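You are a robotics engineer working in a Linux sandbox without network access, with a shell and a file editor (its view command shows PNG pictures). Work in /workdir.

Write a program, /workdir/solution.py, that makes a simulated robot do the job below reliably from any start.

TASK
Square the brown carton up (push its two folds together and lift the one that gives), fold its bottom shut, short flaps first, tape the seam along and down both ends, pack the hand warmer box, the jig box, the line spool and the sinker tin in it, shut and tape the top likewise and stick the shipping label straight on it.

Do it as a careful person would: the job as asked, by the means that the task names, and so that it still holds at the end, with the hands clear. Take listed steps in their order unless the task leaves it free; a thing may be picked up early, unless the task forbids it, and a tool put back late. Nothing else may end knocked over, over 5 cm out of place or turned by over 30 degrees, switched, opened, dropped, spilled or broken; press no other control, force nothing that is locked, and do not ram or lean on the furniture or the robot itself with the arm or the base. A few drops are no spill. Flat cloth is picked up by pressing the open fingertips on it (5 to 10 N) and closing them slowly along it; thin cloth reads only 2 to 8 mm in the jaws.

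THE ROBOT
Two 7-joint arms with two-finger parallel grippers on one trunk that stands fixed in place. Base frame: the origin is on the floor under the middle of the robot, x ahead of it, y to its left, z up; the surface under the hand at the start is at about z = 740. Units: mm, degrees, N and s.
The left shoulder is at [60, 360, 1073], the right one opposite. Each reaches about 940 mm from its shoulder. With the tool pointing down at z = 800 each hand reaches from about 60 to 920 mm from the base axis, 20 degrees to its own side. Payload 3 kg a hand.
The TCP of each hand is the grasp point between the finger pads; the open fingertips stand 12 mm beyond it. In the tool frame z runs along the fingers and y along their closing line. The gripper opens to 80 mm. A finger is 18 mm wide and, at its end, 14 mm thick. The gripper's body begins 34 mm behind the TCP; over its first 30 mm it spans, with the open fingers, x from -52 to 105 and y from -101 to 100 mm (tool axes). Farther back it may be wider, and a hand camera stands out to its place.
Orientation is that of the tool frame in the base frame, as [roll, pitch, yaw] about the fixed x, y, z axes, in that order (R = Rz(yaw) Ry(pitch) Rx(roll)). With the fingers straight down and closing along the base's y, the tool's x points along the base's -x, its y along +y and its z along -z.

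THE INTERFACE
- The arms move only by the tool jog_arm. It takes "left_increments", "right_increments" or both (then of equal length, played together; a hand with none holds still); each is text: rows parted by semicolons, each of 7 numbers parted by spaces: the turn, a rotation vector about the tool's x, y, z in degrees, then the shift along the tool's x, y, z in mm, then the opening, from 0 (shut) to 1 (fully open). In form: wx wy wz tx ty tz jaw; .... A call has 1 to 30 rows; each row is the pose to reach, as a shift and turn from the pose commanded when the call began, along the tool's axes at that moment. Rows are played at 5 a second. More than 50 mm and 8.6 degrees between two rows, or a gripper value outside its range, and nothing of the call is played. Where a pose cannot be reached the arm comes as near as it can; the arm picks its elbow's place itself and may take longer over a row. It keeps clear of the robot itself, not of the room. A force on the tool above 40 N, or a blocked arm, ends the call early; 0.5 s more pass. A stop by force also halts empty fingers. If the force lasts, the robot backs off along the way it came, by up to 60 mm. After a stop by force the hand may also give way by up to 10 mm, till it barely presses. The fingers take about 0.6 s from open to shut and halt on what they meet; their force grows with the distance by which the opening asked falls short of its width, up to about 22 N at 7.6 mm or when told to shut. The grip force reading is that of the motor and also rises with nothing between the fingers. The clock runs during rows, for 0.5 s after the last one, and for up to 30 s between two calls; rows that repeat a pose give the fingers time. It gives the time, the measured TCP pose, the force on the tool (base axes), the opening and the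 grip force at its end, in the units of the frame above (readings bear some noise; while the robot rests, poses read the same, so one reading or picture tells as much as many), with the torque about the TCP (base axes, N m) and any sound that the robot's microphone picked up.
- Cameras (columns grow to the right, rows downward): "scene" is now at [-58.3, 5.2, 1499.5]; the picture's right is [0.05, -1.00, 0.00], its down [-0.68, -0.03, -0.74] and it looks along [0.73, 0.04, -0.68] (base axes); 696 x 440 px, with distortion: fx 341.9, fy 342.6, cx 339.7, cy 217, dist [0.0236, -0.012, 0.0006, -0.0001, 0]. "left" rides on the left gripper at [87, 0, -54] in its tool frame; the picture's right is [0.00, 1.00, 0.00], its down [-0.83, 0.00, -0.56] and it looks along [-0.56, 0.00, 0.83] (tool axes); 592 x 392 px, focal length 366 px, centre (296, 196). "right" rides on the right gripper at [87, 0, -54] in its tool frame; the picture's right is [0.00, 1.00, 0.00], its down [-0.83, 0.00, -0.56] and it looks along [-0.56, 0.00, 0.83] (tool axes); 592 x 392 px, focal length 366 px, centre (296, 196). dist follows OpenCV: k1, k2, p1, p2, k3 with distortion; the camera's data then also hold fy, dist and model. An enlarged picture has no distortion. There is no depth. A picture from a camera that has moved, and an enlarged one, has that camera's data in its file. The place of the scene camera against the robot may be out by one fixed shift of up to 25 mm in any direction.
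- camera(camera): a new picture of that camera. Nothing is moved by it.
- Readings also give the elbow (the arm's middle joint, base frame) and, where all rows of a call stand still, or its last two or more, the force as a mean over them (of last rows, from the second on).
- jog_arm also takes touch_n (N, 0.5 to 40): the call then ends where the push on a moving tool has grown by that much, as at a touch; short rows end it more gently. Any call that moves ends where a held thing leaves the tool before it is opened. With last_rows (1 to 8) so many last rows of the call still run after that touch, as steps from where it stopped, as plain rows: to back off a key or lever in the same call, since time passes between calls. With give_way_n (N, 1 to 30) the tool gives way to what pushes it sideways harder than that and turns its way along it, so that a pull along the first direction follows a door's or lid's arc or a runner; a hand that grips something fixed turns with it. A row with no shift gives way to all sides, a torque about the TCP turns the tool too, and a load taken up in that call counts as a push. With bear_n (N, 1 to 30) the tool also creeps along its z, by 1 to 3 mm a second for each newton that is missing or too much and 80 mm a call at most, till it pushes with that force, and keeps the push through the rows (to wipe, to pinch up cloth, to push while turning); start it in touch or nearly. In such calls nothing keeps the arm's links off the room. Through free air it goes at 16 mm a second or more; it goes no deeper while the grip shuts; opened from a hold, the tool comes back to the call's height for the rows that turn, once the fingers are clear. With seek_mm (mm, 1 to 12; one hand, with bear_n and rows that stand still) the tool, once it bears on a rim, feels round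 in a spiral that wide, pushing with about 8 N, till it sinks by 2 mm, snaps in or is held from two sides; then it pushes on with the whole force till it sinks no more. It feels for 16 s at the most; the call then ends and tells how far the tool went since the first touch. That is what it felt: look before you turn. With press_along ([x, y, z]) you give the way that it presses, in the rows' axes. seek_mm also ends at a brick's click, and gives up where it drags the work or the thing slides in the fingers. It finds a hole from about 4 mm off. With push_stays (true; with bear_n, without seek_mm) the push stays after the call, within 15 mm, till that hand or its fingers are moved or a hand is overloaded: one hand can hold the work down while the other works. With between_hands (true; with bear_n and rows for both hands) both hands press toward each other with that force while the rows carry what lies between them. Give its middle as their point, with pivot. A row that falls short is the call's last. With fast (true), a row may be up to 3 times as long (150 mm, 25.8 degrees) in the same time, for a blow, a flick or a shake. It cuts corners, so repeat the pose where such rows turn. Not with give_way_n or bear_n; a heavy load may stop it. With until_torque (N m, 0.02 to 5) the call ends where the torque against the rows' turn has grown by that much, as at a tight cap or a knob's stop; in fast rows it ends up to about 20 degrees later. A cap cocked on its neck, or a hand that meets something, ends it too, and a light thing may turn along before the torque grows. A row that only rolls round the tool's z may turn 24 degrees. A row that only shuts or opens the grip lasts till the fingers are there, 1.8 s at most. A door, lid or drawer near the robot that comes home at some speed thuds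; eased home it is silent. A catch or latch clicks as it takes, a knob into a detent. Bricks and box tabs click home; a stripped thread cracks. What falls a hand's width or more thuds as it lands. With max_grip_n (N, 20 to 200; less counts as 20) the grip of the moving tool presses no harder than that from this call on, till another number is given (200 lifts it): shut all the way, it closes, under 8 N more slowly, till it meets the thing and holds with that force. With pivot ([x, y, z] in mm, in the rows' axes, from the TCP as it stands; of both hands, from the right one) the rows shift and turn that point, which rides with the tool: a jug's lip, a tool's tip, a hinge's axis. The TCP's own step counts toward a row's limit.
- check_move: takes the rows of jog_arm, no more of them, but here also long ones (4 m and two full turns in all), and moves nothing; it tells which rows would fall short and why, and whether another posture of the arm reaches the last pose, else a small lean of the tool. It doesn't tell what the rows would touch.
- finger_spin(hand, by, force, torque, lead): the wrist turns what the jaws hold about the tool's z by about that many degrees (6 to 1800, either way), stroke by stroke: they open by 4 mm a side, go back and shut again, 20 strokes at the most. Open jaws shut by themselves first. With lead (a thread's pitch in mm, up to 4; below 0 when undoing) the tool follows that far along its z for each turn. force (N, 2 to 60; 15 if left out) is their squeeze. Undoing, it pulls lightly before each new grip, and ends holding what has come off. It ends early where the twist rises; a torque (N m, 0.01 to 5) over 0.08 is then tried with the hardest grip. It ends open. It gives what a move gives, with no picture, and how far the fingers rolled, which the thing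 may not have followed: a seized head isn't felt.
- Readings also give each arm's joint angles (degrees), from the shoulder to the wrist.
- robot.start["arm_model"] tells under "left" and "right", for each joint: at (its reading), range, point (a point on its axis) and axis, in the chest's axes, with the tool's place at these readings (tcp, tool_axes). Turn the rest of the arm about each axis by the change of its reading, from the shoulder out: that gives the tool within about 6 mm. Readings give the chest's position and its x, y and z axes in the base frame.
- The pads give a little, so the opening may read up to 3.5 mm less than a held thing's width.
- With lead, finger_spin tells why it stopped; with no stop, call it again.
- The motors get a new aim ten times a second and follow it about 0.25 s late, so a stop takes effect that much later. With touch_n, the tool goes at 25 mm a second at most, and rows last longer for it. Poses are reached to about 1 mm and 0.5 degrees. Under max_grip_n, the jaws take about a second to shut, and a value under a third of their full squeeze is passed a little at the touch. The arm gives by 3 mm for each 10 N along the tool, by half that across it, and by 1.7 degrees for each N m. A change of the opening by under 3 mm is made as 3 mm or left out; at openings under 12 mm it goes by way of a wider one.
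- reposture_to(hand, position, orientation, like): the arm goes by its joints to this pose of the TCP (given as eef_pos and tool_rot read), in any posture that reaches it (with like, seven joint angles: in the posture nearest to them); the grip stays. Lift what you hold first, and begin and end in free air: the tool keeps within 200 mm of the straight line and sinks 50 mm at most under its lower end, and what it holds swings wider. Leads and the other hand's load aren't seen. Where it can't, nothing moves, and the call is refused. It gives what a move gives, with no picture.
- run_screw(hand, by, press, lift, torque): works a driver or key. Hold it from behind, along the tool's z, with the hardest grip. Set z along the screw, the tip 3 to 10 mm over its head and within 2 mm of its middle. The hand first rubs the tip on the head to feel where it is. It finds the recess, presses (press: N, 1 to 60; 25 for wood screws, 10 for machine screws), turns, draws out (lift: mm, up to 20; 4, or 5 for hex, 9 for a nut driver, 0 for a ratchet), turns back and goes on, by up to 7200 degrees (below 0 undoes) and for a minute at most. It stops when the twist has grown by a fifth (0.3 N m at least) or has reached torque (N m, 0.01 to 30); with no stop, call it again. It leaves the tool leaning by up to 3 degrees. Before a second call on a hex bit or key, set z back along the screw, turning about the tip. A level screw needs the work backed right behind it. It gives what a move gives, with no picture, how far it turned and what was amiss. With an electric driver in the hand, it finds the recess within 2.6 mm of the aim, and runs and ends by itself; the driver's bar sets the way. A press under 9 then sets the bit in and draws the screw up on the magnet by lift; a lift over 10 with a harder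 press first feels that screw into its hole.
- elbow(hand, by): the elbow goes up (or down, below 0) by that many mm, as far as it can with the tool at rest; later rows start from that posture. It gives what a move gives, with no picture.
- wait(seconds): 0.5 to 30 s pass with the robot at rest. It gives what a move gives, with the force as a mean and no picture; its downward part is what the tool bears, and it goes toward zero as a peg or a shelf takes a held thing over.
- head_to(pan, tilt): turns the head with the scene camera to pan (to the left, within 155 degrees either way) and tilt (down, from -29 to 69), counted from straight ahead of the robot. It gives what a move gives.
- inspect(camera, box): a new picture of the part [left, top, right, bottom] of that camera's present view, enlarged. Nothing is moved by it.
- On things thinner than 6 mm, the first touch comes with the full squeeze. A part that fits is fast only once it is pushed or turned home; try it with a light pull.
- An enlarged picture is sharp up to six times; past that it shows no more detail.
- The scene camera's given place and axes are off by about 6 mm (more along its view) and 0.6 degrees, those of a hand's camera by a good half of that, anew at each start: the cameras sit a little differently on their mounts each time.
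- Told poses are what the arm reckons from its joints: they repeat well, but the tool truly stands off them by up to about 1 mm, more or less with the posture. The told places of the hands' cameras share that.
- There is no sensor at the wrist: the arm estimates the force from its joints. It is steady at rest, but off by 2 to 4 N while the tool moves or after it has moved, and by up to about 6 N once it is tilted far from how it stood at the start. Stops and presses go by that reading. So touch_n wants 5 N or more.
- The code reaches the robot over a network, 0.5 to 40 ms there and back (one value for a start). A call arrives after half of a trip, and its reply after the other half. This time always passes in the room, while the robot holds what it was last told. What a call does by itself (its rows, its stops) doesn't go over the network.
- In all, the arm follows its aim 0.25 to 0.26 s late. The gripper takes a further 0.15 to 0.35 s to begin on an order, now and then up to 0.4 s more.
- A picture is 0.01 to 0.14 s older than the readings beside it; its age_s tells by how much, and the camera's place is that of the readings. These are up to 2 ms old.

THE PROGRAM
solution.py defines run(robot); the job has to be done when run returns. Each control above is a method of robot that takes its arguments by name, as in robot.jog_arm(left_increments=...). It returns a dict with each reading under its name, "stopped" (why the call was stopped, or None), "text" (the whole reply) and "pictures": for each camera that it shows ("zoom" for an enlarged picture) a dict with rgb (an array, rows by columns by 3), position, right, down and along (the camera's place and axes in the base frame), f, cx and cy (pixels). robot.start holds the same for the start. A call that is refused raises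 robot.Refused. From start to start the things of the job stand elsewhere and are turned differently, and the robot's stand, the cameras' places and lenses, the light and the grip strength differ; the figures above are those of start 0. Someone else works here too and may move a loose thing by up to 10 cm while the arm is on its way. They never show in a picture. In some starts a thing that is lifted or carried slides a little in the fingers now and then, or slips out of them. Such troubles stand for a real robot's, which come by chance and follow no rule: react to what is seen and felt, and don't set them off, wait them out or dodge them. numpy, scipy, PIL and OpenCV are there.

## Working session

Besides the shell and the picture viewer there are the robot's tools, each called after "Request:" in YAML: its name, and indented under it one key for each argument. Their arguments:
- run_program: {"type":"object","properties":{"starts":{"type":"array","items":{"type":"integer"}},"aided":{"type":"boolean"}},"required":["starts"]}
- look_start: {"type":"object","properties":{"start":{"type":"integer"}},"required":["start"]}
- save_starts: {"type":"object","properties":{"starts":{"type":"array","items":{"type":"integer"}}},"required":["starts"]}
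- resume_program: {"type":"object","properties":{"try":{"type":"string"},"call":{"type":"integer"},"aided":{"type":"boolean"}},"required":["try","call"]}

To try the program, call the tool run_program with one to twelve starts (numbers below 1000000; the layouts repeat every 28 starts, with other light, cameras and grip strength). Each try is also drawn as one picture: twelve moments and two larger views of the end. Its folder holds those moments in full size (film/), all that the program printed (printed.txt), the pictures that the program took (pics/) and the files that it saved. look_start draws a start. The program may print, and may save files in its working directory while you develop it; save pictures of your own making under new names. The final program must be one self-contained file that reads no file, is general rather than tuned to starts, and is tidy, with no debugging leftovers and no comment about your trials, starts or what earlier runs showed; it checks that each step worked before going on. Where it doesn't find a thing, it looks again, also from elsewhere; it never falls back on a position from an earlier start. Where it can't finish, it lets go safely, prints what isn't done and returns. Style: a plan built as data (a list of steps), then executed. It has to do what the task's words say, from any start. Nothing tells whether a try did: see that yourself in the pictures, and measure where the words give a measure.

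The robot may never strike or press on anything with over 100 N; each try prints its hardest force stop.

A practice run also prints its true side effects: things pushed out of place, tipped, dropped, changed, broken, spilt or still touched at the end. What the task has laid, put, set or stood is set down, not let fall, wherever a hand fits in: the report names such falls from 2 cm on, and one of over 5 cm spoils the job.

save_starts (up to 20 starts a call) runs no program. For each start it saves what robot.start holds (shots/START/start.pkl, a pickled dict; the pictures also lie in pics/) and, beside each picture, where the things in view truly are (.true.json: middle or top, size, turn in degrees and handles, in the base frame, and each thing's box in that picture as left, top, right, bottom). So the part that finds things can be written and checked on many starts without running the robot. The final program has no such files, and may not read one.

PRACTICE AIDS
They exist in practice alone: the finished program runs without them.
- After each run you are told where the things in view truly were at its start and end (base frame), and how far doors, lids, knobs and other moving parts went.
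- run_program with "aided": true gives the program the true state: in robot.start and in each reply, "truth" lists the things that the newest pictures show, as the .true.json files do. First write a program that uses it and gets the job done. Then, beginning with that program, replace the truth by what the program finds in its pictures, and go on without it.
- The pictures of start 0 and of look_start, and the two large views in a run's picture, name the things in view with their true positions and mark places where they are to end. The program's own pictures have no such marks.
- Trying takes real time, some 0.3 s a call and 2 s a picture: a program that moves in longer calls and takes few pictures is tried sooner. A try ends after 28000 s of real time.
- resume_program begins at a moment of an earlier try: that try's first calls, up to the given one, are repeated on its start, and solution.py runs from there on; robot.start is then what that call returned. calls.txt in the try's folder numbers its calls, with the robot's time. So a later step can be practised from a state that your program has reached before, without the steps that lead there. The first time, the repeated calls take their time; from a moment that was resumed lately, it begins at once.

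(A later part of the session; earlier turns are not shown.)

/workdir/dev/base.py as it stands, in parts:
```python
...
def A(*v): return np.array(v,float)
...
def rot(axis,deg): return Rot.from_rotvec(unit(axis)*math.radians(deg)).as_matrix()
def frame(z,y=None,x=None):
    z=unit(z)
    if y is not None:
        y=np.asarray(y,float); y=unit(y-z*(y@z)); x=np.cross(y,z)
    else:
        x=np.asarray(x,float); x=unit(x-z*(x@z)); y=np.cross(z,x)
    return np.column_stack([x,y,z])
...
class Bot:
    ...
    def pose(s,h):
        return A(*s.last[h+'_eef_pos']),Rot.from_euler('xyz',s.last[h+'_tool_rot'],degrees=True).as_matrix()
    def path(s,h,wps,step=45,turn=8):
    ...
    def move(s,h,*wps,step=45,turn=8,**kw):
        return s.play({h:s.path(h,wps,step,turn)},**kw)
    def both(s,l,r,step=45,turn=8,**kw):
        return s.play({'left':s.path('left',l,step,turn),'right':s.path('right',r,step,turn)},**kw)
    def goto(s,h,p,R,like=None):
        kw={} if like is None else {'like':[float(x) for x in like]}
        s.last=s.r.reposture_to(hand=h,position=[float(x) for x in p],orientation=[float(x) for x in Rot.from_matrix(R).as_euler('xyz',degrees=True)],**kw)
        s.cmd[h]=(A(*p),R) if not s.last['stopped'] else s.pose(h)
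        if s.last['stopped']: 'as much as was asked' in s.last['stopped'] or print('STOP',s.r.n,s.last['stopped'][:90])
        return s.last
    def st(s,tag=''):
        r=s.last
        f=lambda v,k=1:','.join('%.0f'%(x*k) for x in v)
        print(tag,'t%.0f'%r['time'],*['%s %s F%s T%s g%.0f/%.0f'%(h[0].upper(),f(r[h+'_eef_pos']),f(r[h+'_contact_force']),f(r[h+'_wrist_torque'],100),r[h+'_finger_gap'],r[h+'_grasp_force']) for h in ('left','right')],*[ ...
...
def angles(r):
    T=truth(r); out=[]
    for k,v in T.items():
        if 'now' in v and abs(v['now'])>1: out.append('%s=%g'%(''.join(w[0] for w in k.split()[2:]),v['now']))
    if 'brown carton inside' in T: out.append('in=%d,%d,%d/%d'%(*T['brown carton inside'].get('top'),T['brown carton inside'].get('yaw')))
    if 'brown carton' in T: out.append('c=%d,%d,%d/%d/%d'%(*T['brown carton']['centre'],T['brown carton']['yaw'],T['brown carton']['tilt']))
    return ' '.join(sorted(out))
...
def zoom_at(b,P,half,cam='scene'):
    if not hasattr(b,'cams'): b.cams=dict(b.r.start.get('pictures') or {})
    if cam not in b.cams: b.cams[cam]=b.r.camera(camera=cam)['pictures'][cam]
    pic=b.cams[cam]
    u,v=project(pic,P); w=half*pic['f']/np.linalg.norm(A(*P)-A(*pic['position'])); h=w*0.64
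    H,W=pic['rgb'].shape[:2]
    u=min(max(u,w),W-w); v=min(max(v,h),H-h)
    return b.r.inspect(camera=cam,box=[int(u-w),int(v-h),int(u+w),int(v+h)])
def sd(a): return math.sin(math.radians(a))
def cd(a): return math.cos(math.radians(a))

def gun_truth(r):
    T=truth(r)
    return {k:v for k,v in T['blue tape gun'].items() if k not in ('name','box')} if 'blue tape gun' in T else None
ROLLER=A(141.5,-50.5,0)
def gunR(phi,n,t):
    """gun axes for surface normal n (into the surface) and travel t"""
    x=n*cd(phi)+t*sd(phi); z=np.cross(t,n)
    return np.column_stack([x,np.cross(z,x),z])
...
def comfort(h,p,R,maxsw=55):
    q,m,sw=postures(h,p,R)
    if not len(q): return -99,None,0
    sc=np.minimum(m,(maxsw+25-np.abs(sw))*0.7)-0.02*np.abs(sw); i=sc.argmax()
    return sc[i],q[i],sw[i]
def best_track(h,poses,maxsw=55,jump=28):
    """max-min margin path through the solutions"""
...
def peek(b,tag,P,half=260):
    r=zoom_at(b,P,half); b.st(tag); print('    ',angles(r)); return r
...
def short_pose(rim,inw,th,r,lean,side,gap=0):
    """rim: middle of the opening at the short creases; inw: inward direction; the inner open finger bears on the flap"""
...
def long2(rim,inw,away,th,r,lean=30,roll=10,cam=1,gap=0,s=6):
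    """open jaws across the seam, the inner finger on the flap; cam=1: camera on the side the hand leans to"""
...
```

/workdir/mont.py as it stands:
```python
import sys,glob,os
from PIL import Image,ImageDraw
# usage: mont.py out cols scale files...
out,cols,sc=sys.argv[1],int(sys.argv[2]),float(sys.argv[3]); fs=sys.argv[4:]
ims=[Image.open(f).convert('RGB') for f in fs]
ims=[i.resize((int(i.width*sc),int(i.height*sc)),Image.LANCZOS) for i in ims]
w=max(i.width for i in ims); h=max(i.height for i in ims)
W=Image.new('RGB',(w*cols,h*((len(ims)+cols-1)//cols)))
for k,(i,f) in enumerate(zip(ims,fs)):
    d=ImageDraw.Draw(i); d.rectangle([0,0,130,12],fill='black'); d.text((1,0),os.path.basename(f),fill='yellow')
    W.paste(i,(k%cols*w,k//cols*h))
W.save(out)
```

Request:
resume_program:
  try: "030_start6"
  call: 51
  aided: true

```text
start 6: the program ran to its end; ended at 232 s after 25 calls; force stops 6, the hardest at 55 N; side effects: parcel back bottom is still touched; parcel front bottom is still touched; picture: runs/032_start6/film.png
truly, at the start (base frame, mm): hand warmer box middle [706.0, 147.0, 757.0], turned -56.0 degrees; brown carton inside top [655.0, -125.0, 818.0], turned -90.0 degrees; jig box middle [605.0, 282.0, 753.0], turned 141.0 degrees; line spool middle [577.0, 178.0, 752.0], turned -171.0 degrees; sinker tin middle [710.0, 272.0, 754.0], turned -8.0 degrees; shipping label middle [851.0, 89.0, 815.0], turned -100.0 degrees; brown carton back bottom flap middle [611.0, -275.0, 751.0], turned to 0.0 degrees (shut 90.0, open 0.0); brown carton front bottom flap middle [611.0, -125.0, 742.0], turned to 0.0 degrees (shut 90.0, open 0.0); brown carton left bottom flap middle [615.0, -100.0, 748.0], turned to 0.0 degrees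 (shut 90.0, open 0.0); brown carton back wall middle [700.0, -275.0, 751.0], turned to 178.0 degrees (shut 90.0, open 0.0); brown carton left wall middle [700.0, -100.0, 748.0], turned to 2.0 degrees (shut 90.0, open 0.0); brown carton back top flap middle [789.0, -275.0, 751.0], turned to 0.0 degrees (shut 90.0, open 0.0); brown carton left top flap middle [785.0, -100.0, 748.0], turned to 0.0 degrees (shut 90.0, open 0.0); brown carton front top flap middle [789.0, -125.0, 742.0], turned to 0.0 degrees (shut 90.0, open 0.0); blue tape gun middle [749.0, -461.0, 769.0], turned 6.0 degrees
truly, at the end (base frame, mm): brown carton middle [567.0, -98.0, 866.0], turned -100.0 degrees; hand warmer box middle [706.0, 171.0, 757.0], turned -57.0 degrees; brown carton inside top [642.0, -111.0, 911.0], turned -100.0 degrees; jig box middle [605.0, 282.0, 753.0], turned 141.0 degrees; line spool middle [577.0, 178.0, 752.0], turned -171.0 degrees; sinker tin middle [710.0, 272.0, 754.0], turned -8.0 degrees; shipping label middle [851.0, 90.0, 815.0], turned -101.0 degrees; brown carton back bottom flap middle [680.0, -119.0, 917.0], turned to 90.3 degrees (shut 90.0, open 0.0); brown carton front bottom flap middle [604.0, -105.0, 917.0], turned to 90.3 degrees (shut 90.0, open 0.0); brown carton back wall middle [718.0, -125.0, 866.0], turned to 90.4 degrees (shut 90.0, open 0.0); brown carton left bottom flap middle [653.0, -49.0, 913.0], turned to 90.0 degrees (shut 90.0, open 0.0); brown carton right bottom flap middle [631.0, -174.0, 913.0], turned to 90.0 degrees (shut 90.0, open 0.0); brown carton left wall middle [660.0, -11.0, 866.0], turned to 89.6 degrees (shut 90.0, open 0.0); brown carton right wall middle [625.0, -212.0, 866.0], turned to 89.6 degrees (shut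 90.0, open 0.0); brown carton front top flap middle [567.0, -98.0, 778.0], turned to 0.8 degrees (shut 90.0, open 0.0); brown carton back top flap middle [717.0, -125.0, 778.0], turned to 1.3 degrees (shut 90.0, open 0.0)
truly, parts that move: brown carton back bottom flap turns from 90 (shut) to 0 (open) degrees: 0 at the start, 0 to 90.3 on the way, 90.3 at the end; brown carton front bottom flap turns from 90 (shut) to 0 (open) degrees: 0 at the start, 0 to 90.3 on the way, 90.3 at the end; brown carton left bottom flap turns from 90 (shut) to 0 (open) degrees: 0 at the start, 0 to 90 on the way, 90 at the end; brown carton back wall turns from 90 (shut) to 0 (open) degrees: 178 at the start, 90 to 178 on the way, 90.4 at the end; brown carton left wall turns from 90 (shut) to 0 (open) degrees: 2 at the start, 2 to 90 on the way, 89.6 at the end; brown carton back top flap turns from 90 (shut) to 0 (open) degrees: 0 at the start, -1.2 to 1.3 on the way, 1.3 at the end; brown carton left top flap turns from 90 (shut) to 0 (open) degrees: 0 at the start, 0 to 1.1 on the way, 1.1 at the end; brown carton front top flap turns from 90 (shut) to 0 (open) degrees: 0 at the start, -0.1 to 1.5 on the way, 0.8 at the end
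left 49 [ 89.   7. -42. 125.  42.  27. -79.  -5.]
right 16 [ -6.  58.  37.  43.   0.  85. -71.  32.]
25 t99 L 525,-97,972 F-16,4,7 T-9,-37,40 g78/0 R 760,-127,973 F16,1,3 T-21,31,15 g78/0
     bbf=13.1 bw=90.1 c=566,-109,866/-94/90 fbf=13.1 in=642,-114,911/-94 lbf=77.5 lw=89.9 rbf=77.5 rw=89.9
STOP 8 stopped in row 5 (left hand): the force on the tool passed its limit at 46 N (the readings
60 t100 L 525,-98,971 F-12,5,4 T-8,-24,36 g78/0 R 760,-136,974 F14,-3,-1 T-20,13,18 g78/0
     bbf=13.4 bw=90.1 c=566,-109,866/-98/90 fbf=13.5 in=642,-119,911/-98 lbf=77.9 lw=89.9 rbf=77.9 rw=89.9
STOP 10 stopped in row 2 (left hand): the force on the tool passed its limit at 43 N (the readings
94 t101 L 527,-98,971 F-15,6,2 T-6,-40,55 g78/0 R 759,-141,975 F16,-3,-0 T-13,15,12 g78/0
     bbf=13.8 bw=90.1 c=567,-108,866/-99/90 fbf=13.8 in=643,-121,911/-99 lbf=78.1 lw=89.9 rbf=78.1 rw=89.9
STOP 12 stopped in row 2 (left hand): the force on the tool passed its limit at 50 N (the readings
0 bbf=14.2 btf=-1.2 bw=90.1 c=567,-110,866/-100/89 fbf=14.2 in=642,-123,912/-100 lbf=78.3 lw=89.9 rbf=78.4 rw=89.9
STOP 14 stopped in row 4 (left hand): the force on the tool passed its limit at 55 N (the readings
STOP 16 stopped in row 2 (left hand): the force on the tool passed its limit at 48 N (the readings
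30 bbf=19.6 bw=90.1 c=569,-106,866/-100/90 fbf=19.6 ftf=1.4 in=644,-120,911/-100 lbf=81.4 lw=89.9 rbf=81.4 rw=89.9
STOP 18 stopped in row 5 (left hand): the force on the tool passed its limit at 52 N (the readings
90 bbf=36.9 btf=1.2 bw=90.1 c=568,-104,866/-96/90 fbf=36.7 in=644,-112,911/-96 lbf=85.6 lw=89.9 rbf=85.5 rw=89.9
end t232 L 579,-97,926 F-5,3,7 T-27,-47,21 g79/0 R 704,-120,926 F4,2,6 T-11,33,3 g79/0
     bbf=90.3 btf=1.3 bw=90.4 c=567,-98,866/-100/90 fbf=90.3 in=642,-111,911/-100 lbf=90 lw=89.6 rbf=90 rw=89.6
```

```bash
cd /workdir; ls runs/032_start6/pics | grep png; python mont.py /tmp/m.png 3 0.7 $(ls runs/032_start6/pics/*zoom.png | tail -7)
```

```text
067_zoom.png
074_scene.png
075_zoom.png
077_zoom.png
079_zoom.png
081_zoom.png
086_zoom.png
095_zoom.png
097_zoom.png
```

View /tmp/m.png

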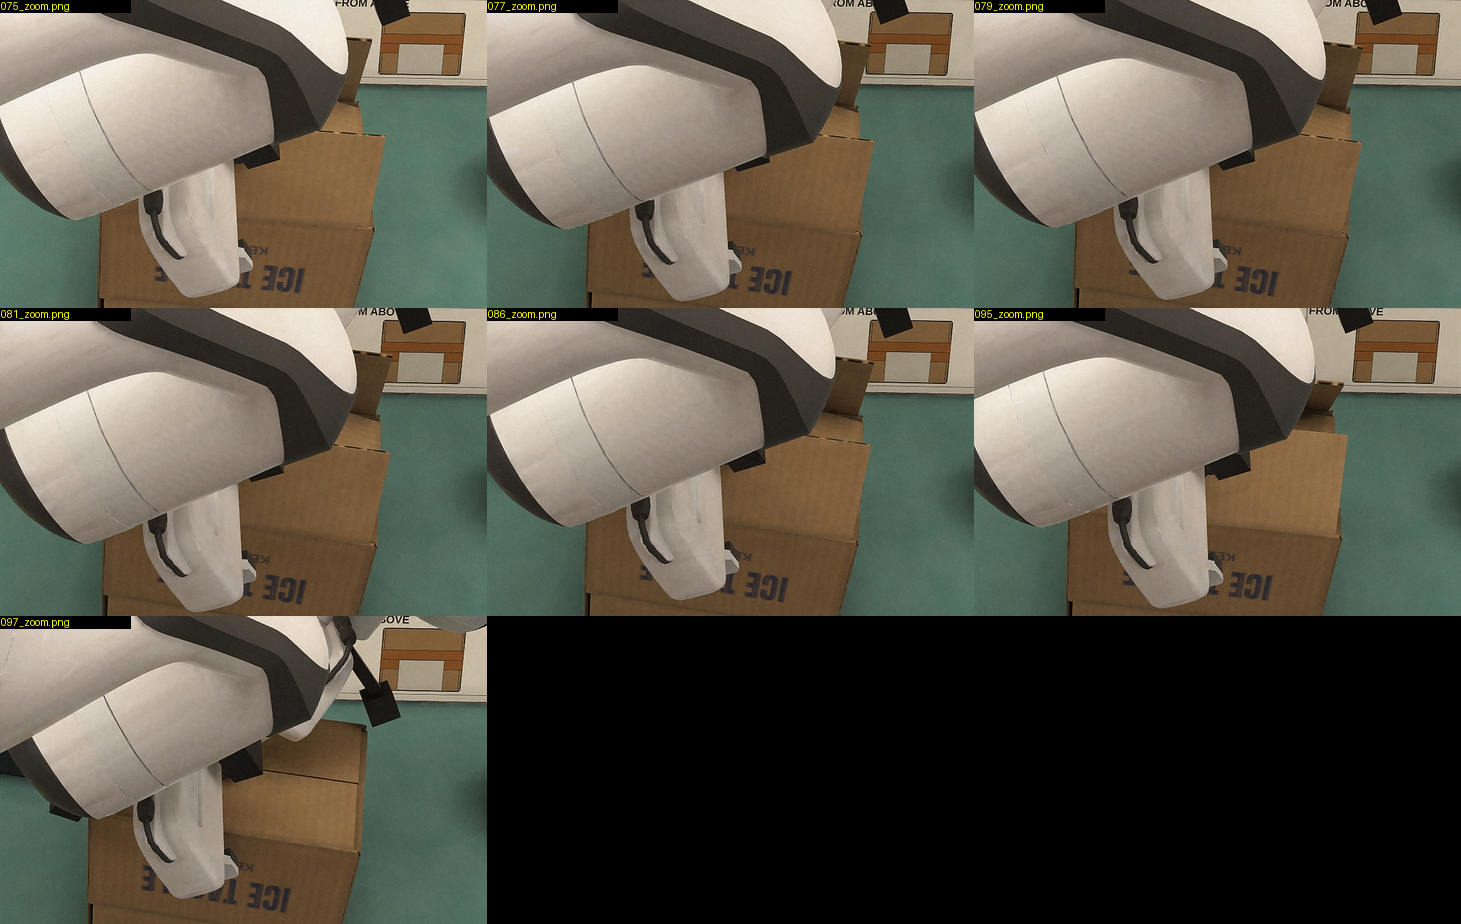

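```bash
cd /workdir; cat > dev/d4.py <<'EOF'
def run(robot):
    b=Bot(robot); rim=A(642,-111,913); u=Y; f=np.cross(u,Z)
    def at(th,gap=0,up=0):
        r=np.interp(th,[0,90,145],[44,42,42]); lean=np.interp(th,[0,60,100,145],[20,25,22,6])
        return [short_pose(rim+Z*up,-u,th,r,lean,-1,gap),short_pose(rim+Z*up,u,th,r,lean,1,gap)]
    def go(*ps,**kw): b.both([p[0] for p in ps],[p[1] for p in ps],**kw)
    top=145
    go(*[at(t) for t in np.linspace(75,top,8)])
    for hold in (15,15,30,30):
        b.r.wait(seconds=hold)
        go(*[at(t) for t in np.linspace(top,70,8)[1:]]); print(hold,angles(zoom_at(b,rim,200)))
        go(*[at(t) for t in np.linspace(70,top,8)[1:]])
    go(*[at(t) for t in np.linspace(top,75,8)[1:]],at(75,20,70))
    b.r.wait(seconds=30); peek(b,'free',rim,200)
    def at(th,gap=0,up=0):
        r=np.interp(th,[0,90],[56,50])
        return [long2(rim+Z*up,f,u,th,r,30,10,1,gap,s=8),long2(rim+Z*up,-f,-u,th,r,30,10,1,gap,s=8)]
    b.both([(b.cmd['left'][0]+A(0,120,60),None,1)],[(b.cmd['right'][0]+A(0,-120,60),None,1)])
    for i,h in enumerate(('left','right')):
        seq=[at(0,25,70)[i]]+[at(t)[i] for t in (0,45,90)]
        m,qs=best_track(h,[p[:2] for p in seq]); print(h,round(m),qs[0].round())
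        b.goto(h,*seq[0][:2],like=qs[0][:7])
    go(at(0,15))
    for a0,a1 in ((-8,25),(25,60),(60,94)):
        go(*[at(t) for t in np.linspace(a0,a1,9)[1:]]); peek(b,a1,rim,200)
    for hold in (0,30,90,300):
        for k in range(hold//30): b.r.wait(seconds=30)
        go(*[at(t) for t in np.linspace(94,20,9)[1:]]); print(hold,angles(zoom_at(b,rim,200)))
        go(*[at(t) for t in np.linspace(20,94,9)[1:]])
    peek(b,'end',rim,200)
EOF
cat dev/base.py dev/d4.py > solution.py
```

```text
(no output)
```

Request:
resume_program:
  try: "030_start6"
  call: 51
  aided: true

```text
start 6: the program ran to its end; ended at 690 s after 58 calls; force stops 0; side effects: parcel back bottom is still touched; parcel front bottom is still touched; picture: runs/033_start6/film.png
truly, at the start (base frame, mm): hand warmer box middle [706.0, 147.0, 757.0], turned -56.0 degrees; brown carton inside top [655.0, -125.0, 818.0], turned -90.0 degrees; jig box middle [605.0, 282.0, 753.0], turned 141.0 degrees; line spool middle [577.0, 178.0, 752.0], turned -171.0 degrees; sinker tin middle [710.0, 272.0, 754.0], turned -8.0 degrees; shipping label middle [851.0, 89.0, 815.0], turned -100.0 degrees; brown carton back bottom flap middle [611.0, -275.0, 751.0], turned to 0.0 degrees (shut 90.0, open 0.0); brown carton front bottom flap middle [611.0, -125.0, 742.0], turned to 0.0 degrees (shut 90.0, open 0.0); brown carton left bottom flap middle [615.0, -100.0, 748.0], turned to 0.0 degrees (shut 90.0, open 0.0); brown carton back wall middle [700.0, -275.0, 751.0], turned to 178.0 degrees (shut 90.0, open 0.0); brown carton left wall middle [700.0, -100.0, 748.0], turned to 2.0 degrees (shut 90.0, open 0.0); brown carton back top flap middle [789.0, -275.0, 751.0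], turned to 0.0 degrees (shut 90.0, open 0.0); brown carton left top flap middle [785.0, -100.0, 748.0], turned to 0.0 degrees (shut 90.0, open 0.0); brown carton front top flap middle [789.0, -125.0, 742.0], turned to 0.0 degrees (shut 90.0, open 0.0); blue tape gun middle [749.0, -461.0, 769.0], turned 6.0 degrees
truly, at the end (base frame, mm): brown carton middle [563.0, -105.0, 866.0], turned -96.0 degrees; hand warmer box middle [706.0, 171.0, 757.0], turned -57.0 degrees; brown carton inside top [640.0, -113.0, 911.0], turned -96.0 degrees; jig box middle [605.0, 282.0, 753.0], turned 141.0 degrees; line spool middle [577.0, 178.0, 752.0], turned -171.0 degrees; sinker tin middle [710.0, 272.0, 754.0], turned -8.0 degrees; shipping label middle [851.0, 90.0, 815.0], turned -101.0 degrees; brown carton front bottom flap middle [601.0, -109.0, 917.0], turned to 89.9 degrees (shut 90.0, open 0.0); brown carton back bottom flap middle [678.0, -118.0, 917.0], turned to 89.8 degrees (shut 90.0, open 0.0); brown carton back wall middle [716.0, -122.0, 866.0], turned to 90.8 degrees (shut 90.0, open 0.0); brown carton left bottom flap middle [646.0, -50.0, 913.0], turned to 89.7 degrees (shut 90.0, open 0.0); brown carton right bottom flap middle [634.0, -177.0, 913.0], turned to 89.7 degrees (shut 90.0, open 0.0); brown carton left wall middle [650.0, -12.0, 866.0], turned to 89.2 degrees (shut 90.0, open 0.0); brown carton right wall middle [630.0, -215.0, 866.0], turned to 89.2 degrees (shut 90.0, open 0.0); brown carton back top flap middle [716.0, -122.0, 778.0], turned to 0.3 degrees (shut 90.0, open 0.0); brown carton front top flap middle [565.0, -105.0, 778.0], turned to 2.1 degrees (shut 90.0, open 0.0)
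truly, parts that move: brown carton back bottom flap turns from 90 (shut) to 0 (open) degrees: 0 at the start, 0 to 90 on the way, 89.8 at the end; brown carton front bottom flap turns from 90 (shut) to 0 (open) degrees: 0 at the start, 0 to 90 on the way, 89.9 at the end; brown carton left bottom flap turns from 90 (shut) to 0 (open) degrees: 0 at the start, 0 to 140.1 on the way, 89.7 at the end; brown carton back wall turns from 90 (shut) to 0 (open) degrees: 178 at the start, 90.3 to 178 on the way, 90.8 at the end; brown carton left wall turns from 90 (shut) to 0 (open) degrees: 2 at the start, 2 to 89.7 on the way, 89.2 at the end; brown carton back top flap turns from 90 (shut) to 0 (open) degrees: 0 at the start, 0 to 1.3 on the way, 0.3 at the end; brown carton left top flap turns from 90 (shut) to 0 (open) degrees: 0 at the start, 0 to 1.1 on the way, 1 at the end; brown carton front top flap turns from 90 (shut) to 0 (open) degrees: 0 at the start, 0 to 2.1 on the way, 2.1 at the end
15 bw=91.9 c=564,-109,866/-90/90 fbf=1.2 in=641,-109,911/-90 lbf=84.3 ltf=1.1 lw=88.1 rbf=83.5 rw=88.1
15 bw=92 c=565,-110,866/-90/90 fbf=1.2 in=641,-109,911/-90 lbf=84.7 ltf=1.1 lw=88 rbf=83.5 rw=88
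30 bw=92.2 c=565,-110,866/-89/90 fbf=1.1 in=641,-109,911/-89 lbf=84.7 ltf=1.1 lw=87.8 rbf=83.5 rw=87.8
30 bw=92.4 c=564,-110,866/-89/90 fbf=1.1 in=641,-109,911/-89 lbf=84.7 lw=87.6 rbf=83.5 rw=87.6
free t201 L 643,-3,1011 F-1,-1,-1 T5,-28,17 g79/0 R 642,-219,1011 F0,1,-2 T3,14,-10 g80/0
     bw=92.4 c=564,-110,866/-89/90 fbf=1.1 in=641,-108,911/-89 lbf=84.7 lw=87.6 rbf=83.6 rw=87.6
left 49 [ 89.   7. -43. 125.  42.  27. -79.  -5.]
right 16 [ -6.  58.  38.  44.   0.  85. -71.  32.]
25 t242 L 527,-98,971 F-6,1,3 T-26,-29,24 g79/0 R 756,-126,972 F8,2,2 T-9,41,5 g79/0
     bbf=19.3 bw=90.3 c=564,-109,866/-92/90 fbf=21 in=641,-112,911/-92 lbf=84.7 lw=89.7 rbf=83.5 rw=89.7
60 t244 L 552,-98,953 F-6,-1,5 T-8,-51,26 g79/0 R 732,-125,953 F6,2,4 T5,57,10 g79/0
     bbf=54.4 btf=1.3 bw=90.4 c=565,-108,866/-92/90 fbf=54.2 in=642,-112,911/-92 lbf=87.5 lw=89.6 rbf=87.5 rw=89.6
94 t246 L 576,-97,927 F-3,4,5 T-28,-14,16 g79/0 R 709,-125,927 F4,0,5 T-8,55,12 g79/0
     bbf=88.9 bw=90.4 c=565,-108,866/-93/90 fbf=89.2 in=641,-112,911/-93 lbf=89.7 lw=89.6 rbf=89.6 rw=89.6
0 bbf=43.7 bw=90.7 c=565,-108,866/-93/90 fbf=43.9 in=641,-111,911/-93 lbf=87 lw=89.3 rbf=87 rw=89.3
30 bbf=52.9 btf=1.1 bw=90.4 c=565,-107,866/-94/90 fbf=52.9 ftf=1.2 in=641,-112,911/-94 lbf=87.5 lw=89.6 rbf=87.5 rw=89.6
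90 bbf=53 btf=1.1 bw=90.6 c=565,-106,866/-95/90 fbf=52.9 ftf=1.3 in=641,-112,911/-95 lbf=87.6 lw=89.4 rbf=87.6 rw=89.4
300 bbf=53 bw=90.7 c=564,-105,866/-95/90 fbf=52.9 ftf=1.3 in=641,-112,911/-95 lbf=87.7 lw=89.3 rbf=87.7 rw=89.3
end t690 L 576,-97,926 F-1,1,4 T-2,-5,11 g79/0 R 708,-125,927 F3,2,3 T-25,38,11 g80/0
     bbf=89.8 bw=90.8 c=563,-105,866/-96/90 fbf=89.9 ftf=2.1 in=640,-113,911/-96 lbf=89.7 lw=89.2 rbf=89.7 rw=89.2
```

```bash
cd /workdir; cat dev/k1.py | head -70; tail -2 runs/033_start6/calls.txt; ls runs/014_start18/pics | head -30
```

```text
import sys; sys.path.insert(0,'/workdir/dev')
from base import *
for W in ([560,-100],[620,-130],[690,-100],[750,-175],[650,-275]):
  for a in (90,110,135):
    u=rot(Z,a)@X; f=np.cross(u,Z); out=[]
    for beta in (30,45):
      for lo in (-45,-60):
        for h,n in (('left',-u),('right',u)):
            ps=[squeeze_pose(A(*W,z),n,-Z*cd(t)+f*sd(t),104,beta)[:2] for t,z in zip(np.linspace(lo+90,lo,7),[820,860,890,890,890,880,867])]
            out.append('%s%d/%d:%3.0f'%(h[0],beta,lo,best_track(h,ps)[0]))
    print(W,a,*out)
108 690.0 s jog_arm
109 690.0 s inspect
000_left.json
000_left.png
000_right.json
000_right.png
000_scene.json
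000_scene.png
009_zoom.json
009_zoom.png
018_zoom.json
018_zoom.png
021_zoom.json
021_zoom.png
023_zoom.json
023_zoom.png
025_zoom.json
025_zoom.png
027_zoom.json
027_zoom.png
```

```bash
cd /workdir; python mont.py /tmp/m.png 3 0.75 runs/014_start18/pics/009_zoom.png runs/014_start18/pics/018_zoom.png runs/014_start18/pics/021_zoom.png runs/014_start18/pics/023_zoom.png runs/014_start18/pics/025_zoom.png runs/014_start18/pics/027_zoom.png; ls pics | head -30; grep -l "right" -r runs/*/pics/*.json | grep -v 000_ | head -30
```

```text
m.png
runs/004_start1/pics/003_scene.json
runs/004_start1/pics/004_zoom.json
runs/004_start1/pics/005_zoom.json
runs/004_start1/pics/007_right.json
runs/004_start1/pics/009_right.json
runs/004_start1/pics/010_zoom.json
runs/005_start1/pics/002_right.json
runs/005_start1/pics/003_zoom.json
runs/005_start1/pics/005_right.json
runs/005_start1/pics/006_zoom.json
runs/005_start1/pics/009_right.json
runs/005_start1/pics/010_zoom.json
runs/005_start1/pics/013_right.json
runs/005_start1/pics/014_zoom.json
runs/005_start1/pics/017_right.json
runs/005_start1/pics/018_zoom.json
runs/005_start1/pics/021_right.json
runs/005_start1/pics/022_zoom.json
runs/005_start1/pics/025_right.json
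runs/005_start1/pics/026_zoom.json
runs/005_start1/pics/030_left.json
runs/005_start1/pics/031_zoom.json
runs/005_start1/pics/033_left.json
runs/005_start1/pics/034_zoom.json
runs/005_start1/pics/037_left.json
runs/005_start1/pics/038_zoom.json
runs/005_start1/pics/040_left.json
runs/005_start1/pics/041_zoom.json
runs/006_start18/pics/002_right.json
runs/006_start18/pics/003_zoom.json
```

View /tmp/m.png

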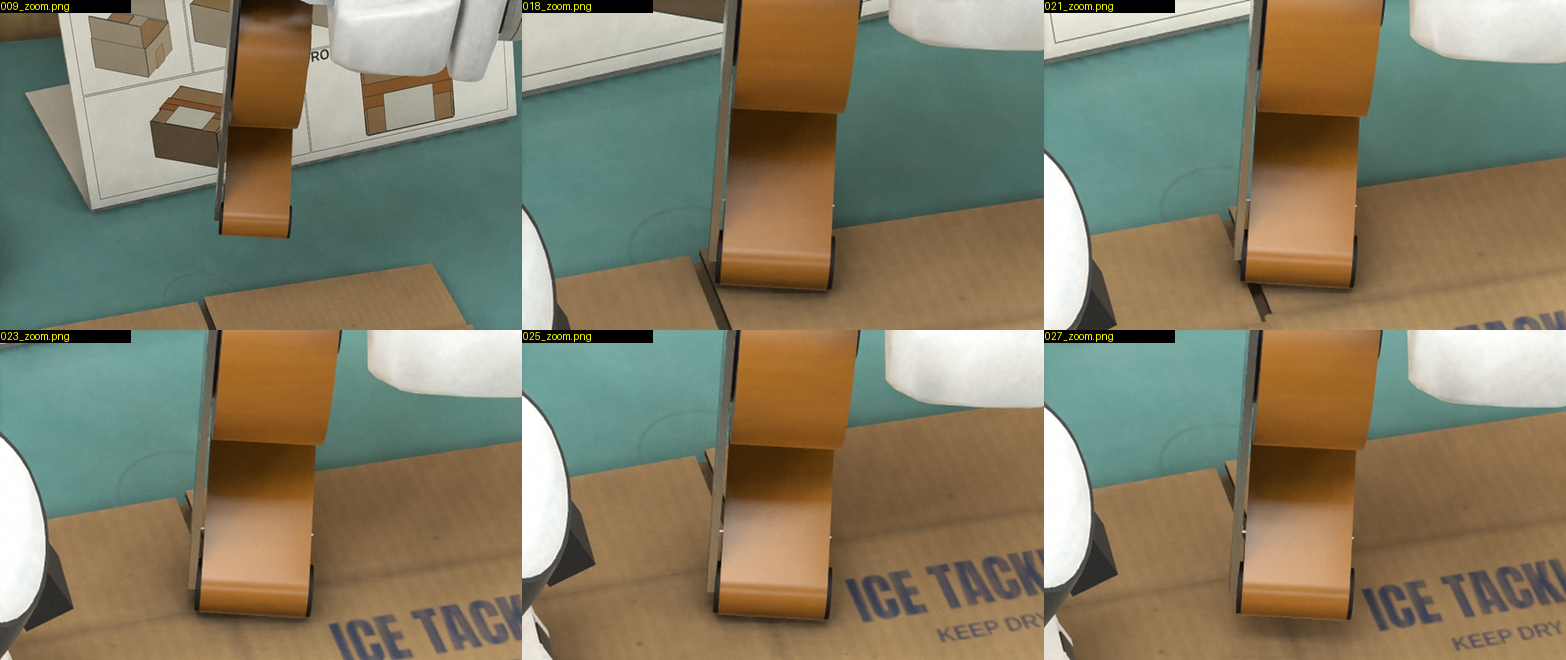

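```bash
cd /workdir; ls runs/006_start18/pics/*.png runs/007*/pics/*.png 2>/dev/null | tr '\n' ' '; python mont.py /tmp/m.png 3 0.7 $(ls runs/006_start18/pics/*zoom.png | head -6)
```

```text
runs/006_start18/pics/000_left.png runs/006_start18/pics/000_right.png runs/006_start18/pics/000_scene.png runs/006_start18/pics/002_right.png runs/006_start18/pics/003_zoom.png runs/006_start18/pics/005_right.png runs/006_start18/pics/006_zoom.png runs/006_start18/pics/009_right.png runs/006_start18/pics/010_zoom.png runs/006_start18/pics/012_right.png runs/006_start18/pics/013_zoom.png runs/006_start18/pics/017_right.png runs/006_start18/pics/018_zoom.png runs/006_start18/pics/020_right.png runs/006_start18/pics/025_left.png runs/006_start18/pics/026_zoom.png runs/006_start18/pics/030_left.png runs/006_start18/pics/031_zoom.png runs/007_start18/pics/000_left.png runs/007_start18/pics/000_right.png runs/007_start18/pics/000_scene.png runs/007_start18/pics/003_zoom.png runs/007_start18/pics/007_zoom.png runs/007_start18/pics/010_zoom.png runs/007_start18/pics/012_zoom.png runs/007_start18/pics/015_zoom.png runs/007_start18/pics/017_zoom.png runs/007_start18/pics/019_zoom.png runs/007_start18/pics/022_zoom.png runs/007_start18/pics/024_zoom.png runs/007_start18/pics/027_zoom.png 
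```

View /tmp/m.png

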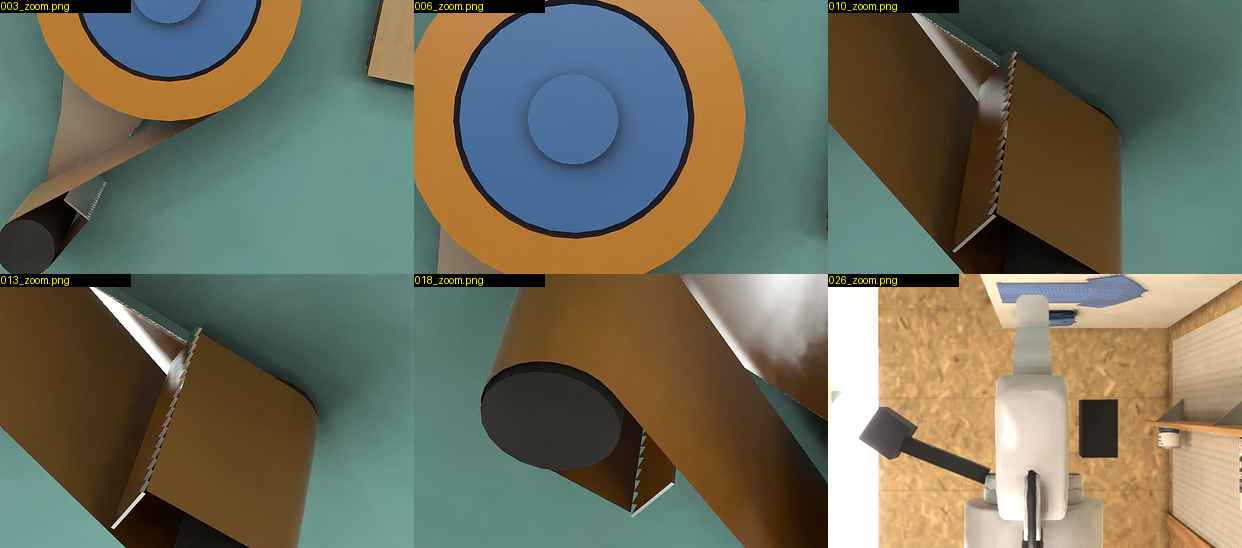

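```bash
cd /workdir; cat >> dev/base.py <<'EOF'

class Gun:
    def __init__(s,tilt,T): s.T=A(*T); s.R=frame([sd(tilt),0,-cd(tilt)],y=-Y)
    def tool(s,o,R): return o+R@s.T,R@s.R
    def at(s,p,psi,t):
        """tool pose with the roller's axis at p; psi: lean of the gun from the vertical toward the travel t"""
        R=gunR(psi,-Z,t); return s.tool(p-R@ROLLER,R)
EOF
cat > dev/k3.py <<'EOF'
import sys; sys.path.insert(0,'/workdir/dev')
from base import *
for tilt,T in ((0,(-45,-16,-4)),(30,(-50,-16,7)),(45,(-130,-16,0))):
    G=Gun(tilt,T); print(tilt)
    for W,a in (((640,-113),84),((640,-113),100),((640,-113),115),((700,-100),115),((640,-113),130)):
        t=rot(Z,a)@X; top=A(*W,921)
        out=[]
        for name,s,z,psis in (('wall1',-115,-50,(60,45,30,15)),('top0',-80,12,(45,20,0,-30)),('top1',80,12,(0,-30)),('wall2',115,-50,(-30,-40,-55,-70))):
            out.append(name+' '+' '.join('%3.0f'%comfort('right',*G.at(top+t*s+Z*z,ps,t))[0] for ps in psis))
        print('  ',W,a,' | '.join(out))
EOF
python dev/k3.py
```

```text
0
   (640, -113) 84 wall1   5   0  -1   4 | top0  -3   7  17  19 | top1  19  25 | wall2  23  29  40  50
   (640, -113) 100 wall1  15   8   1  -7 | top0  -1 -10  -9   3 | top1  14  17 | wall2  14  20  28  36
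   (640, -113) 115 wall1  33  30  25  17 | top0  24  14   6  -8 | top1  -9   3 | wall2   8  11  13  20
   (700, -100) 115 wall1  33  31  26  18 | top0  25  15   7  -7 | top1 -10  -0 | wall2   5   9  11  17
   (640, -113) 130 wall1  45  45  42  41 | top0  44  40  32  16 | top1   7  -8 | wall2 -14 -10  -2   5
30
   (640, -113) 84 wall1  27  21  21  24 | top0  24  32  30  42 | top1  33  46 | wall2  42  48  46  28
   (640, -113) 100 wall1  48  47  42  36 | top0  45  46  39  41 | top1  30  43 | wall2  36  42  45  43
   (640, -113) 115 wall1  56  54  54  55 | top0  52  51  48  41 | top1  39  42 | wall2  35  40  44  50
   (700, -100) 115 wall1  54  51  56  54 | top0  55  45  46  43 | top1  39  44 | wall2  38  42  48  53
   (640, -113) 130 wall1  48  48  55  50 | top0  53  50  46  35 | top1  47  40 | wall2  33  35  38  41
45
   (640, -113) 84 wall1  37  35  35  36 | top0  35  38  46  55 | top1  55  49 | wall2  45  24 -99 -99
   (640, -113) 100 wall1  55  54  51  48 | top0  54  50  47  56 | top1  54  55 | wall2  54  56  43  21
   (640, -113) 115 wall1  56  55  56  56 | top0  53  55  54  52 | top1  50  55 | wall2  55  55  54  51
   (700, -100) 115 wall1  39  52  55  55 | top0  54  55  56  55 | top1  52  56 | wall2  56  53  56  53
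   (640, -113) 130 wall1 -99  34  54  56 | top0  42  56  56  48 | top1  50  47 | wall2  45  47  50  49
```

```bash
cd /workdir; cat > dev/d5.py <<'EOF'
def run(robot):
    b=Bot(robot); top=A(640,-113,921); t=rot(Z,84)@X; f=np.cross(t,Z)
    G=Gun(30,(-50,-16,7))
    b.both([(b.cmd['left'][0]-f*20+Z*60,),(b.cmd['left'][0]+t*100+Z*140,)],[(b.cmd['right'][0]+f*20+Z*60,),(b.cmd['right'][0]-t*150+Z*140,)])
    peek(b,'free',top,200)
    RL=frame(-Z,x=t)
    pl=top+t*65+Z*12
    m,qs=best_track('left',[(pl+Z*90,RL),(pl,RL)]); print(m)
    b.move('left',(None,None,0.5)); b.goto('left',pl+Z*90,RL,like=qs[0][:7])
    b.move('left',(pl+Z*10,),step=15); b.move('left',(pl+Z*0,),(None,None,0.25),step=4);  b.move('left',(pl-Z*5,),step=3); peek(b,'held',top,200)
    p,R=G.tool(A(749,-461,769),rot(Z,6))
    m,qs=best_track('right',[(p+Z*100,R),(p,R)]); print(m)
    b.move('right',(None,None,0.7)); b.goto('right',p+Z*100,R,like=qs[0][:7]); b.move('right',(p+Z*20,),step=20); b.move('right',(p,),step=5); b.st('at gun')
    b.move('right',(None,None,0),(None,),(None,),(None,),(None,)); b.st('shut')
    b.move('right',(p+Z*60,),step=15); b.move('right',(p+Z*280,))
    def look(tag,P,half=130):
        p,R=b.pose('right'); r=zoom_at(b,P,half); b.st(tag); g=gun_truth(r); print('   ',angles(r),g and g['centre'],'exp',(p-R@G.R.T@G.T).round())
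    P0=top-t*85+Z*12
    poses=[G.at(P0+Z*70-t*40,0,t),G.at(P0,0,t),G.at(P0+t*60,0,t)]
    m,qs=best_track('right',poses); print(m)
    b.goto('right',*poses[0],like=qs[0][:7]); look('over',top)
    b.move('right',G.at(P0+Z*15,0,t),step=15)
    b.move('right',G.at(P0-Z*15,0,t),touch_n=6,step=5)
    b.move('right',(b.cmd['right'][0]-Z*3,)); look('press',top)
    for k in range(2):
        b.move('right',(b.cmd['right'][0]+t*30,),step=8); look('drawn',top)
    b.move('right',(b.cmd['right'][0]+Z*20,),step=8); look('up',top)
EOF
cat dev/base.py dev/d5.py > solution.py
```

```text
(no output)
```

Request:
resume_program:
  try: "033_start6"
  call: 109
  aided: true

```text
start 6: the program ran to its end; ended at 725 s after 28 calls; force stops 0; side effects: parcel back bottom is still touched; parcel front bottom is still touched; parcel gun is still touched; picture: runs/034_start6/film.png
truly, at the start (base frame, mm): hand warmer box middle [706.0, 147.0, 757.0], turned -56.0 degrees; brown carton inside top [655.0, -125.0, 818.0], turned -90.0 degrees; jig box middle [605.0, 282.0, 753.0], turned 141.0 degrees; line spool middle [577.0, 178.0, 752.0], turned -171.0 degrees; sinker tin middle [710.0, 272.0, 754.0], turned -8.0 degrees; shipping label middle [851.0, 89.0, 815.0], turned -100.0 degrees; brown carton back bottom flap middle [611.0, -275.0, 751.0], turned to 0.0 degrees (shut 90.0, open 0.0); brown carton front bottom flap middle [611.0, -125.0, 742.0], turned to 0.0 degrees (shut 90.0, open 0.0); brown carton left bottom flap middle [615.0, -100.0, 748.0], turned to 0.0 degrees (shut 90.0, open 0.0); brown carton back wall middle [700.0, -275.0, 751.0], turned to 178.0 degrees (shut 90.0, open 0.0); brown carton left wall middle [700.0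, -100.0, 748.0], turned to 2.0 degrees (shut 90.0, open 0.0); brown carton back top flap middle [789.0, -275.0, 751.0], turned to 0.0 degrees (shut 90.0, open 0.0); brown carton left top flap middle [785.0, -100.0, 748.0], turned to 0.0 degrees (shut 90.0, open 0.0); brown carton front top flap middle [789.0, -125.0, 742.0], turned to 0.0 degrees (shut 90.0, open 0.0); blue tape gun middle [749.0, -461.0, 769.0], turned 6.0 degrees
truly, at the end (base frame, mm): brown carton middle [565.0, -105.0, 866.0], turned -96.0 degrees; hand warmer box middle [706.0, 171.0, 757.0], turned -57.0 degrees; brown carton inside top [642.0, -113.0, 911.0], turned -96.0 degrees; jig box middle [605.0, 282.0, 753.0], turned 141.0 degrees; line spool middle [577.0, 178.0, 752.0], turned -171.0 degrees; sinker tin middle [710.0, 272.0, 754.0], turned -8.0 degrees; shipping label middle [851.0, 90.0, 815.0], turned -101.0 degrees; brown carton left bottom flap middle [648.0, -50.0, 913.0], turned to 89.7 degrees (shut 90.0, open 0.0); brown carton left wall middle [652.0, -12.0, 866.0], turned to 89.2 degrees (shut 90.0, open 0.0); brown carton front bottom flap middle [603.0, -109.0, 917.0], turned to 89.7 degrees (shut 90.0, open 0.0); brown carton back bottom flap middle [680.0, -119.0, 917.0], turned to 89.7 degrees (shut 90.0, open 0.0); blue tape gun middle [627.0, -239.0, 1089.0], turned 145.0 degrees; brown carton back wall middle [718.0, -123.0, 866.0], turned to 90.8 degrees (shut 90.0, open 0.0); brown carton right bottom flap middle [635.0, -177.0, 913.0], turned to 89.7 degrees (shut 90.0, open 0.0); brown carton left top flap middle [652.0, -13.0, 782.0], turned to 0.6 degrees (shut 90.0, open 0.0); brown carton right wall middle [631.0, -215.0, 866.0], turned to 89.2 degrees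 (shut 90.0, open 0.0)
truly, parts that move: brown carton back bottom flap turns from 90 (shut) to 0 (open) degrees: 0 at the start, 0 to 90.3 on the way, 89.7 at the end; brown carton front bottom flap turns from 90 (shut) to 0 (open) degrees: 0 at the start, 0 to 90.3 on the way, 89.7 at the end; brown carton left bottom flap turns from 90 (shut) to 0 (open) degrees: 0 at the start, 0 to 140.1 on the way, 89.7 at the end; brown carton back wall turns from 90 (shut) to 0 (open) degrees: 178 at the start, 90.3 to 178 on the way, 90.8 at the end; brown carton left wall turns from 90 (shut) to 0 (open) degrees: 2 at the start, 2 to 89.7 on the way, 89.2 at the end; brown carton back top flap turns from 90 (shut) to 0 (open) degrees: 0 at the start, 0 to 1.3 on the way, 0.3 at the end; brown carton left top flap turns from 90 (shut) to 0 (open) degrees: 0 at the start, 0 to 1.1 on the way, 0.6 at the end; brown carton front top flap turns from 90 (shut) to 0 (open) degrees: 0 at the start, 0 to 2.1 on the way, 1.1 at the end
free t692 L 587,2,1065 F-0,1,-1 T-10,-15,19 g79/0 R 692,-275,1064 F2,1,-1 T-6,37,10 g80/0
     bbf=53 bw=90.8 c=564,-105,866/-96/90 fbf=52.9 in=640,-113,911/-96 lbf=87.7 lw=89.2 rbf=87.7 rw=89.2
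52.08065741702228
held t700 L 647,-49,931 F0,-0,7 T14,22,4 g20/0 R 692,-275,1064 F1,2,-1 T-24,32,8 g80/0
     bbf=89.7 bw=90.8 c=565,-105,866/-96/90 fbf=89.8 ftf=1.1 in=641,-113,911/-96 lbf=89.7 lw=89.2 rbf=89.7 rw=89.2
36.206412958067204
at gun t706 L 647,-49,931 F0,-1,7 T14,22,2 g20/0 R 701,-482,776 F0,2,-0 T-13,1,-16 g56/0
shut t708 L 647,-49,931 F-0,-2,7 T13,24,1 g20/0 R 701,-482,777 F0,4,0 T-44,-30,-28 g22/41
25.404602586235857
over t717 L 648,-49,931 F1,-0,5 T8,25,-6 g20/0 R 616,-271,1194 F2,3,-5 T-1,-4,-44 g22/41
    bbf=89.9 bw=90.8 c=565,-105,866/-96/90 fbf=90 in=641,-113,911/-96 lbf=89.7 lw=89.2 rbf=89.7 rw=89.2 [622.0, -289.0, 1144.0] exp [ 622. -288. 1144.]
press t722 L 647,-49,931 F2,0,3 T0,20,-1 g20/0 R 621,-231,1122 F1,3,4 T17,-10,-28 g22/41
    bbf=90.3 bw=90.8 c=565,-105,866/-96/90 fbf=90.3 in=641,-113,911/-96 lbf=90 lw=89.2 rbf=90 rw=89.2 [626.0, -249.0, 1071.0] exp [ 626. -247. 1072.]
SHORT right [ 624. -201. 1120.] [ 621. -222. 1122.] 0.2 [-62.1, -23.2, 86.1, 140.0, 53.6, -14.2, -17.1] 
drawn t723 L 647,-49,931 F1,0,2 T0,21,1 g20/0 R 621,-222,1122 F2,2,4 T7,-16,-43 g22/42 heard: rip
    bbf=90.3 bw=90.8 c=565,-105,866/-96/90 fbf=90.3 in=641,-113,911/-96 lbf=90 lw=89.2 rbf=90 rw=89.2 [627.0, -240.0, 1072.0] exp [ 626. -239. 1072.]
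SHORT right [ 624. -193. 1122.] [ 621. -222. 1122.] 0.0 [-62.1, -23.2, 86.0, 140.0, 53.6, -14.3, -17.1] 
drawn t723 L 647,-49,931 F1,0,2 T0,22,0 g20/0 R 621,-222,1122 F2,2,4 T7,-18,-42 g22/41
    bbf=90.3 bw=90.8 c=565,-105,866/-96/90 fbf=90.3 in=641,-113,911/-96 lbf=90 lw=89.2 rbf=90 rw=89.2 [627.0, -240.0, 1072.0] exp [ 626. -239. 1072.]
up t724 L 648,-49,931 F1,1,3 T-8,26,3 g20/0 R 622,-222,1139 F0,4,-6 T-10,-14,-43 g22/41
    bbf=89.7 bw=90.8 c=565,-105,866/-96/90 fbf=89.7 in=642,-113,911/-96 lbf=89.7 lw=89.2 rbf=89.7 rw=89.2 [627.0, -239.0, 1089.0] exp [ 627. -238. 1089.]
```

```bash
cd /workdir; tail -12 runs/034_start6/log.txt | grep jog | cut -c1-520; python mont.py /tmp/m.png 3 0.7 $(ls runs/034_start6/pics/*zoom.png | tail -6)
```

```text
19 jog_arm {'right_increments': 5} | L 648,-49,931 F1,0,6 T4,23,-8 g20/0 R 620,-231,1140 F1,5,-4 T-23,-1,-53 g22/41 | 
20 jog_arm {'right_increments': 6, 'touch_n': 6} | L 648,-49,931 F1,1,4 T3,18,-2 g20/0 R 621,-230,1123 F1,3,-3 T7,-18,-26 g22/41 | heard: rip / stopped in row 6 (right hand): the force on the tool changed by as much as was asked; the commanded pose now lies on the row's line, as far along as the tool got
21 jog_arm {'right_increments': 1} | L 647,-49,931 F2,0,3 T0,20,-1 g20/0 R 621,-231,1122 F1,3,4 T17,-10,-28 g22/41 | 
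23 jog_arm {'right_increments': 4} | L 647,-49,931 F1,0,2 T0,21,1 g20/0 R 621,-222,1122 F2,2,4 T7,-16,-43 g22/42 | right hand out of reach, approached as far as the arm can: row 2 (row 2: the arm would meet the other arm; short by 6.0 mm and 0.0 degrees) / heard: rip
25 jog_arm {'right_increments': 4} | L 647,-49,931 F1,0,2 T0,22,0 g20/0 R 621,-222,1122 F2,2,4 T7,-18,-42 g22/41 | right hand out of reach, approached as far as the arm can: row 1 (row 1: the arm would meet the other arm; short by 8.0 mm and 0.0 degrees)
27 jog_arm {'right_increments': 3} | L 648,-49,931 F1,1,3 T-8,26,3 g20/0 R 622,-222,1139 F0,4,-6 T-10,-14,-43 g22/41 | 
```

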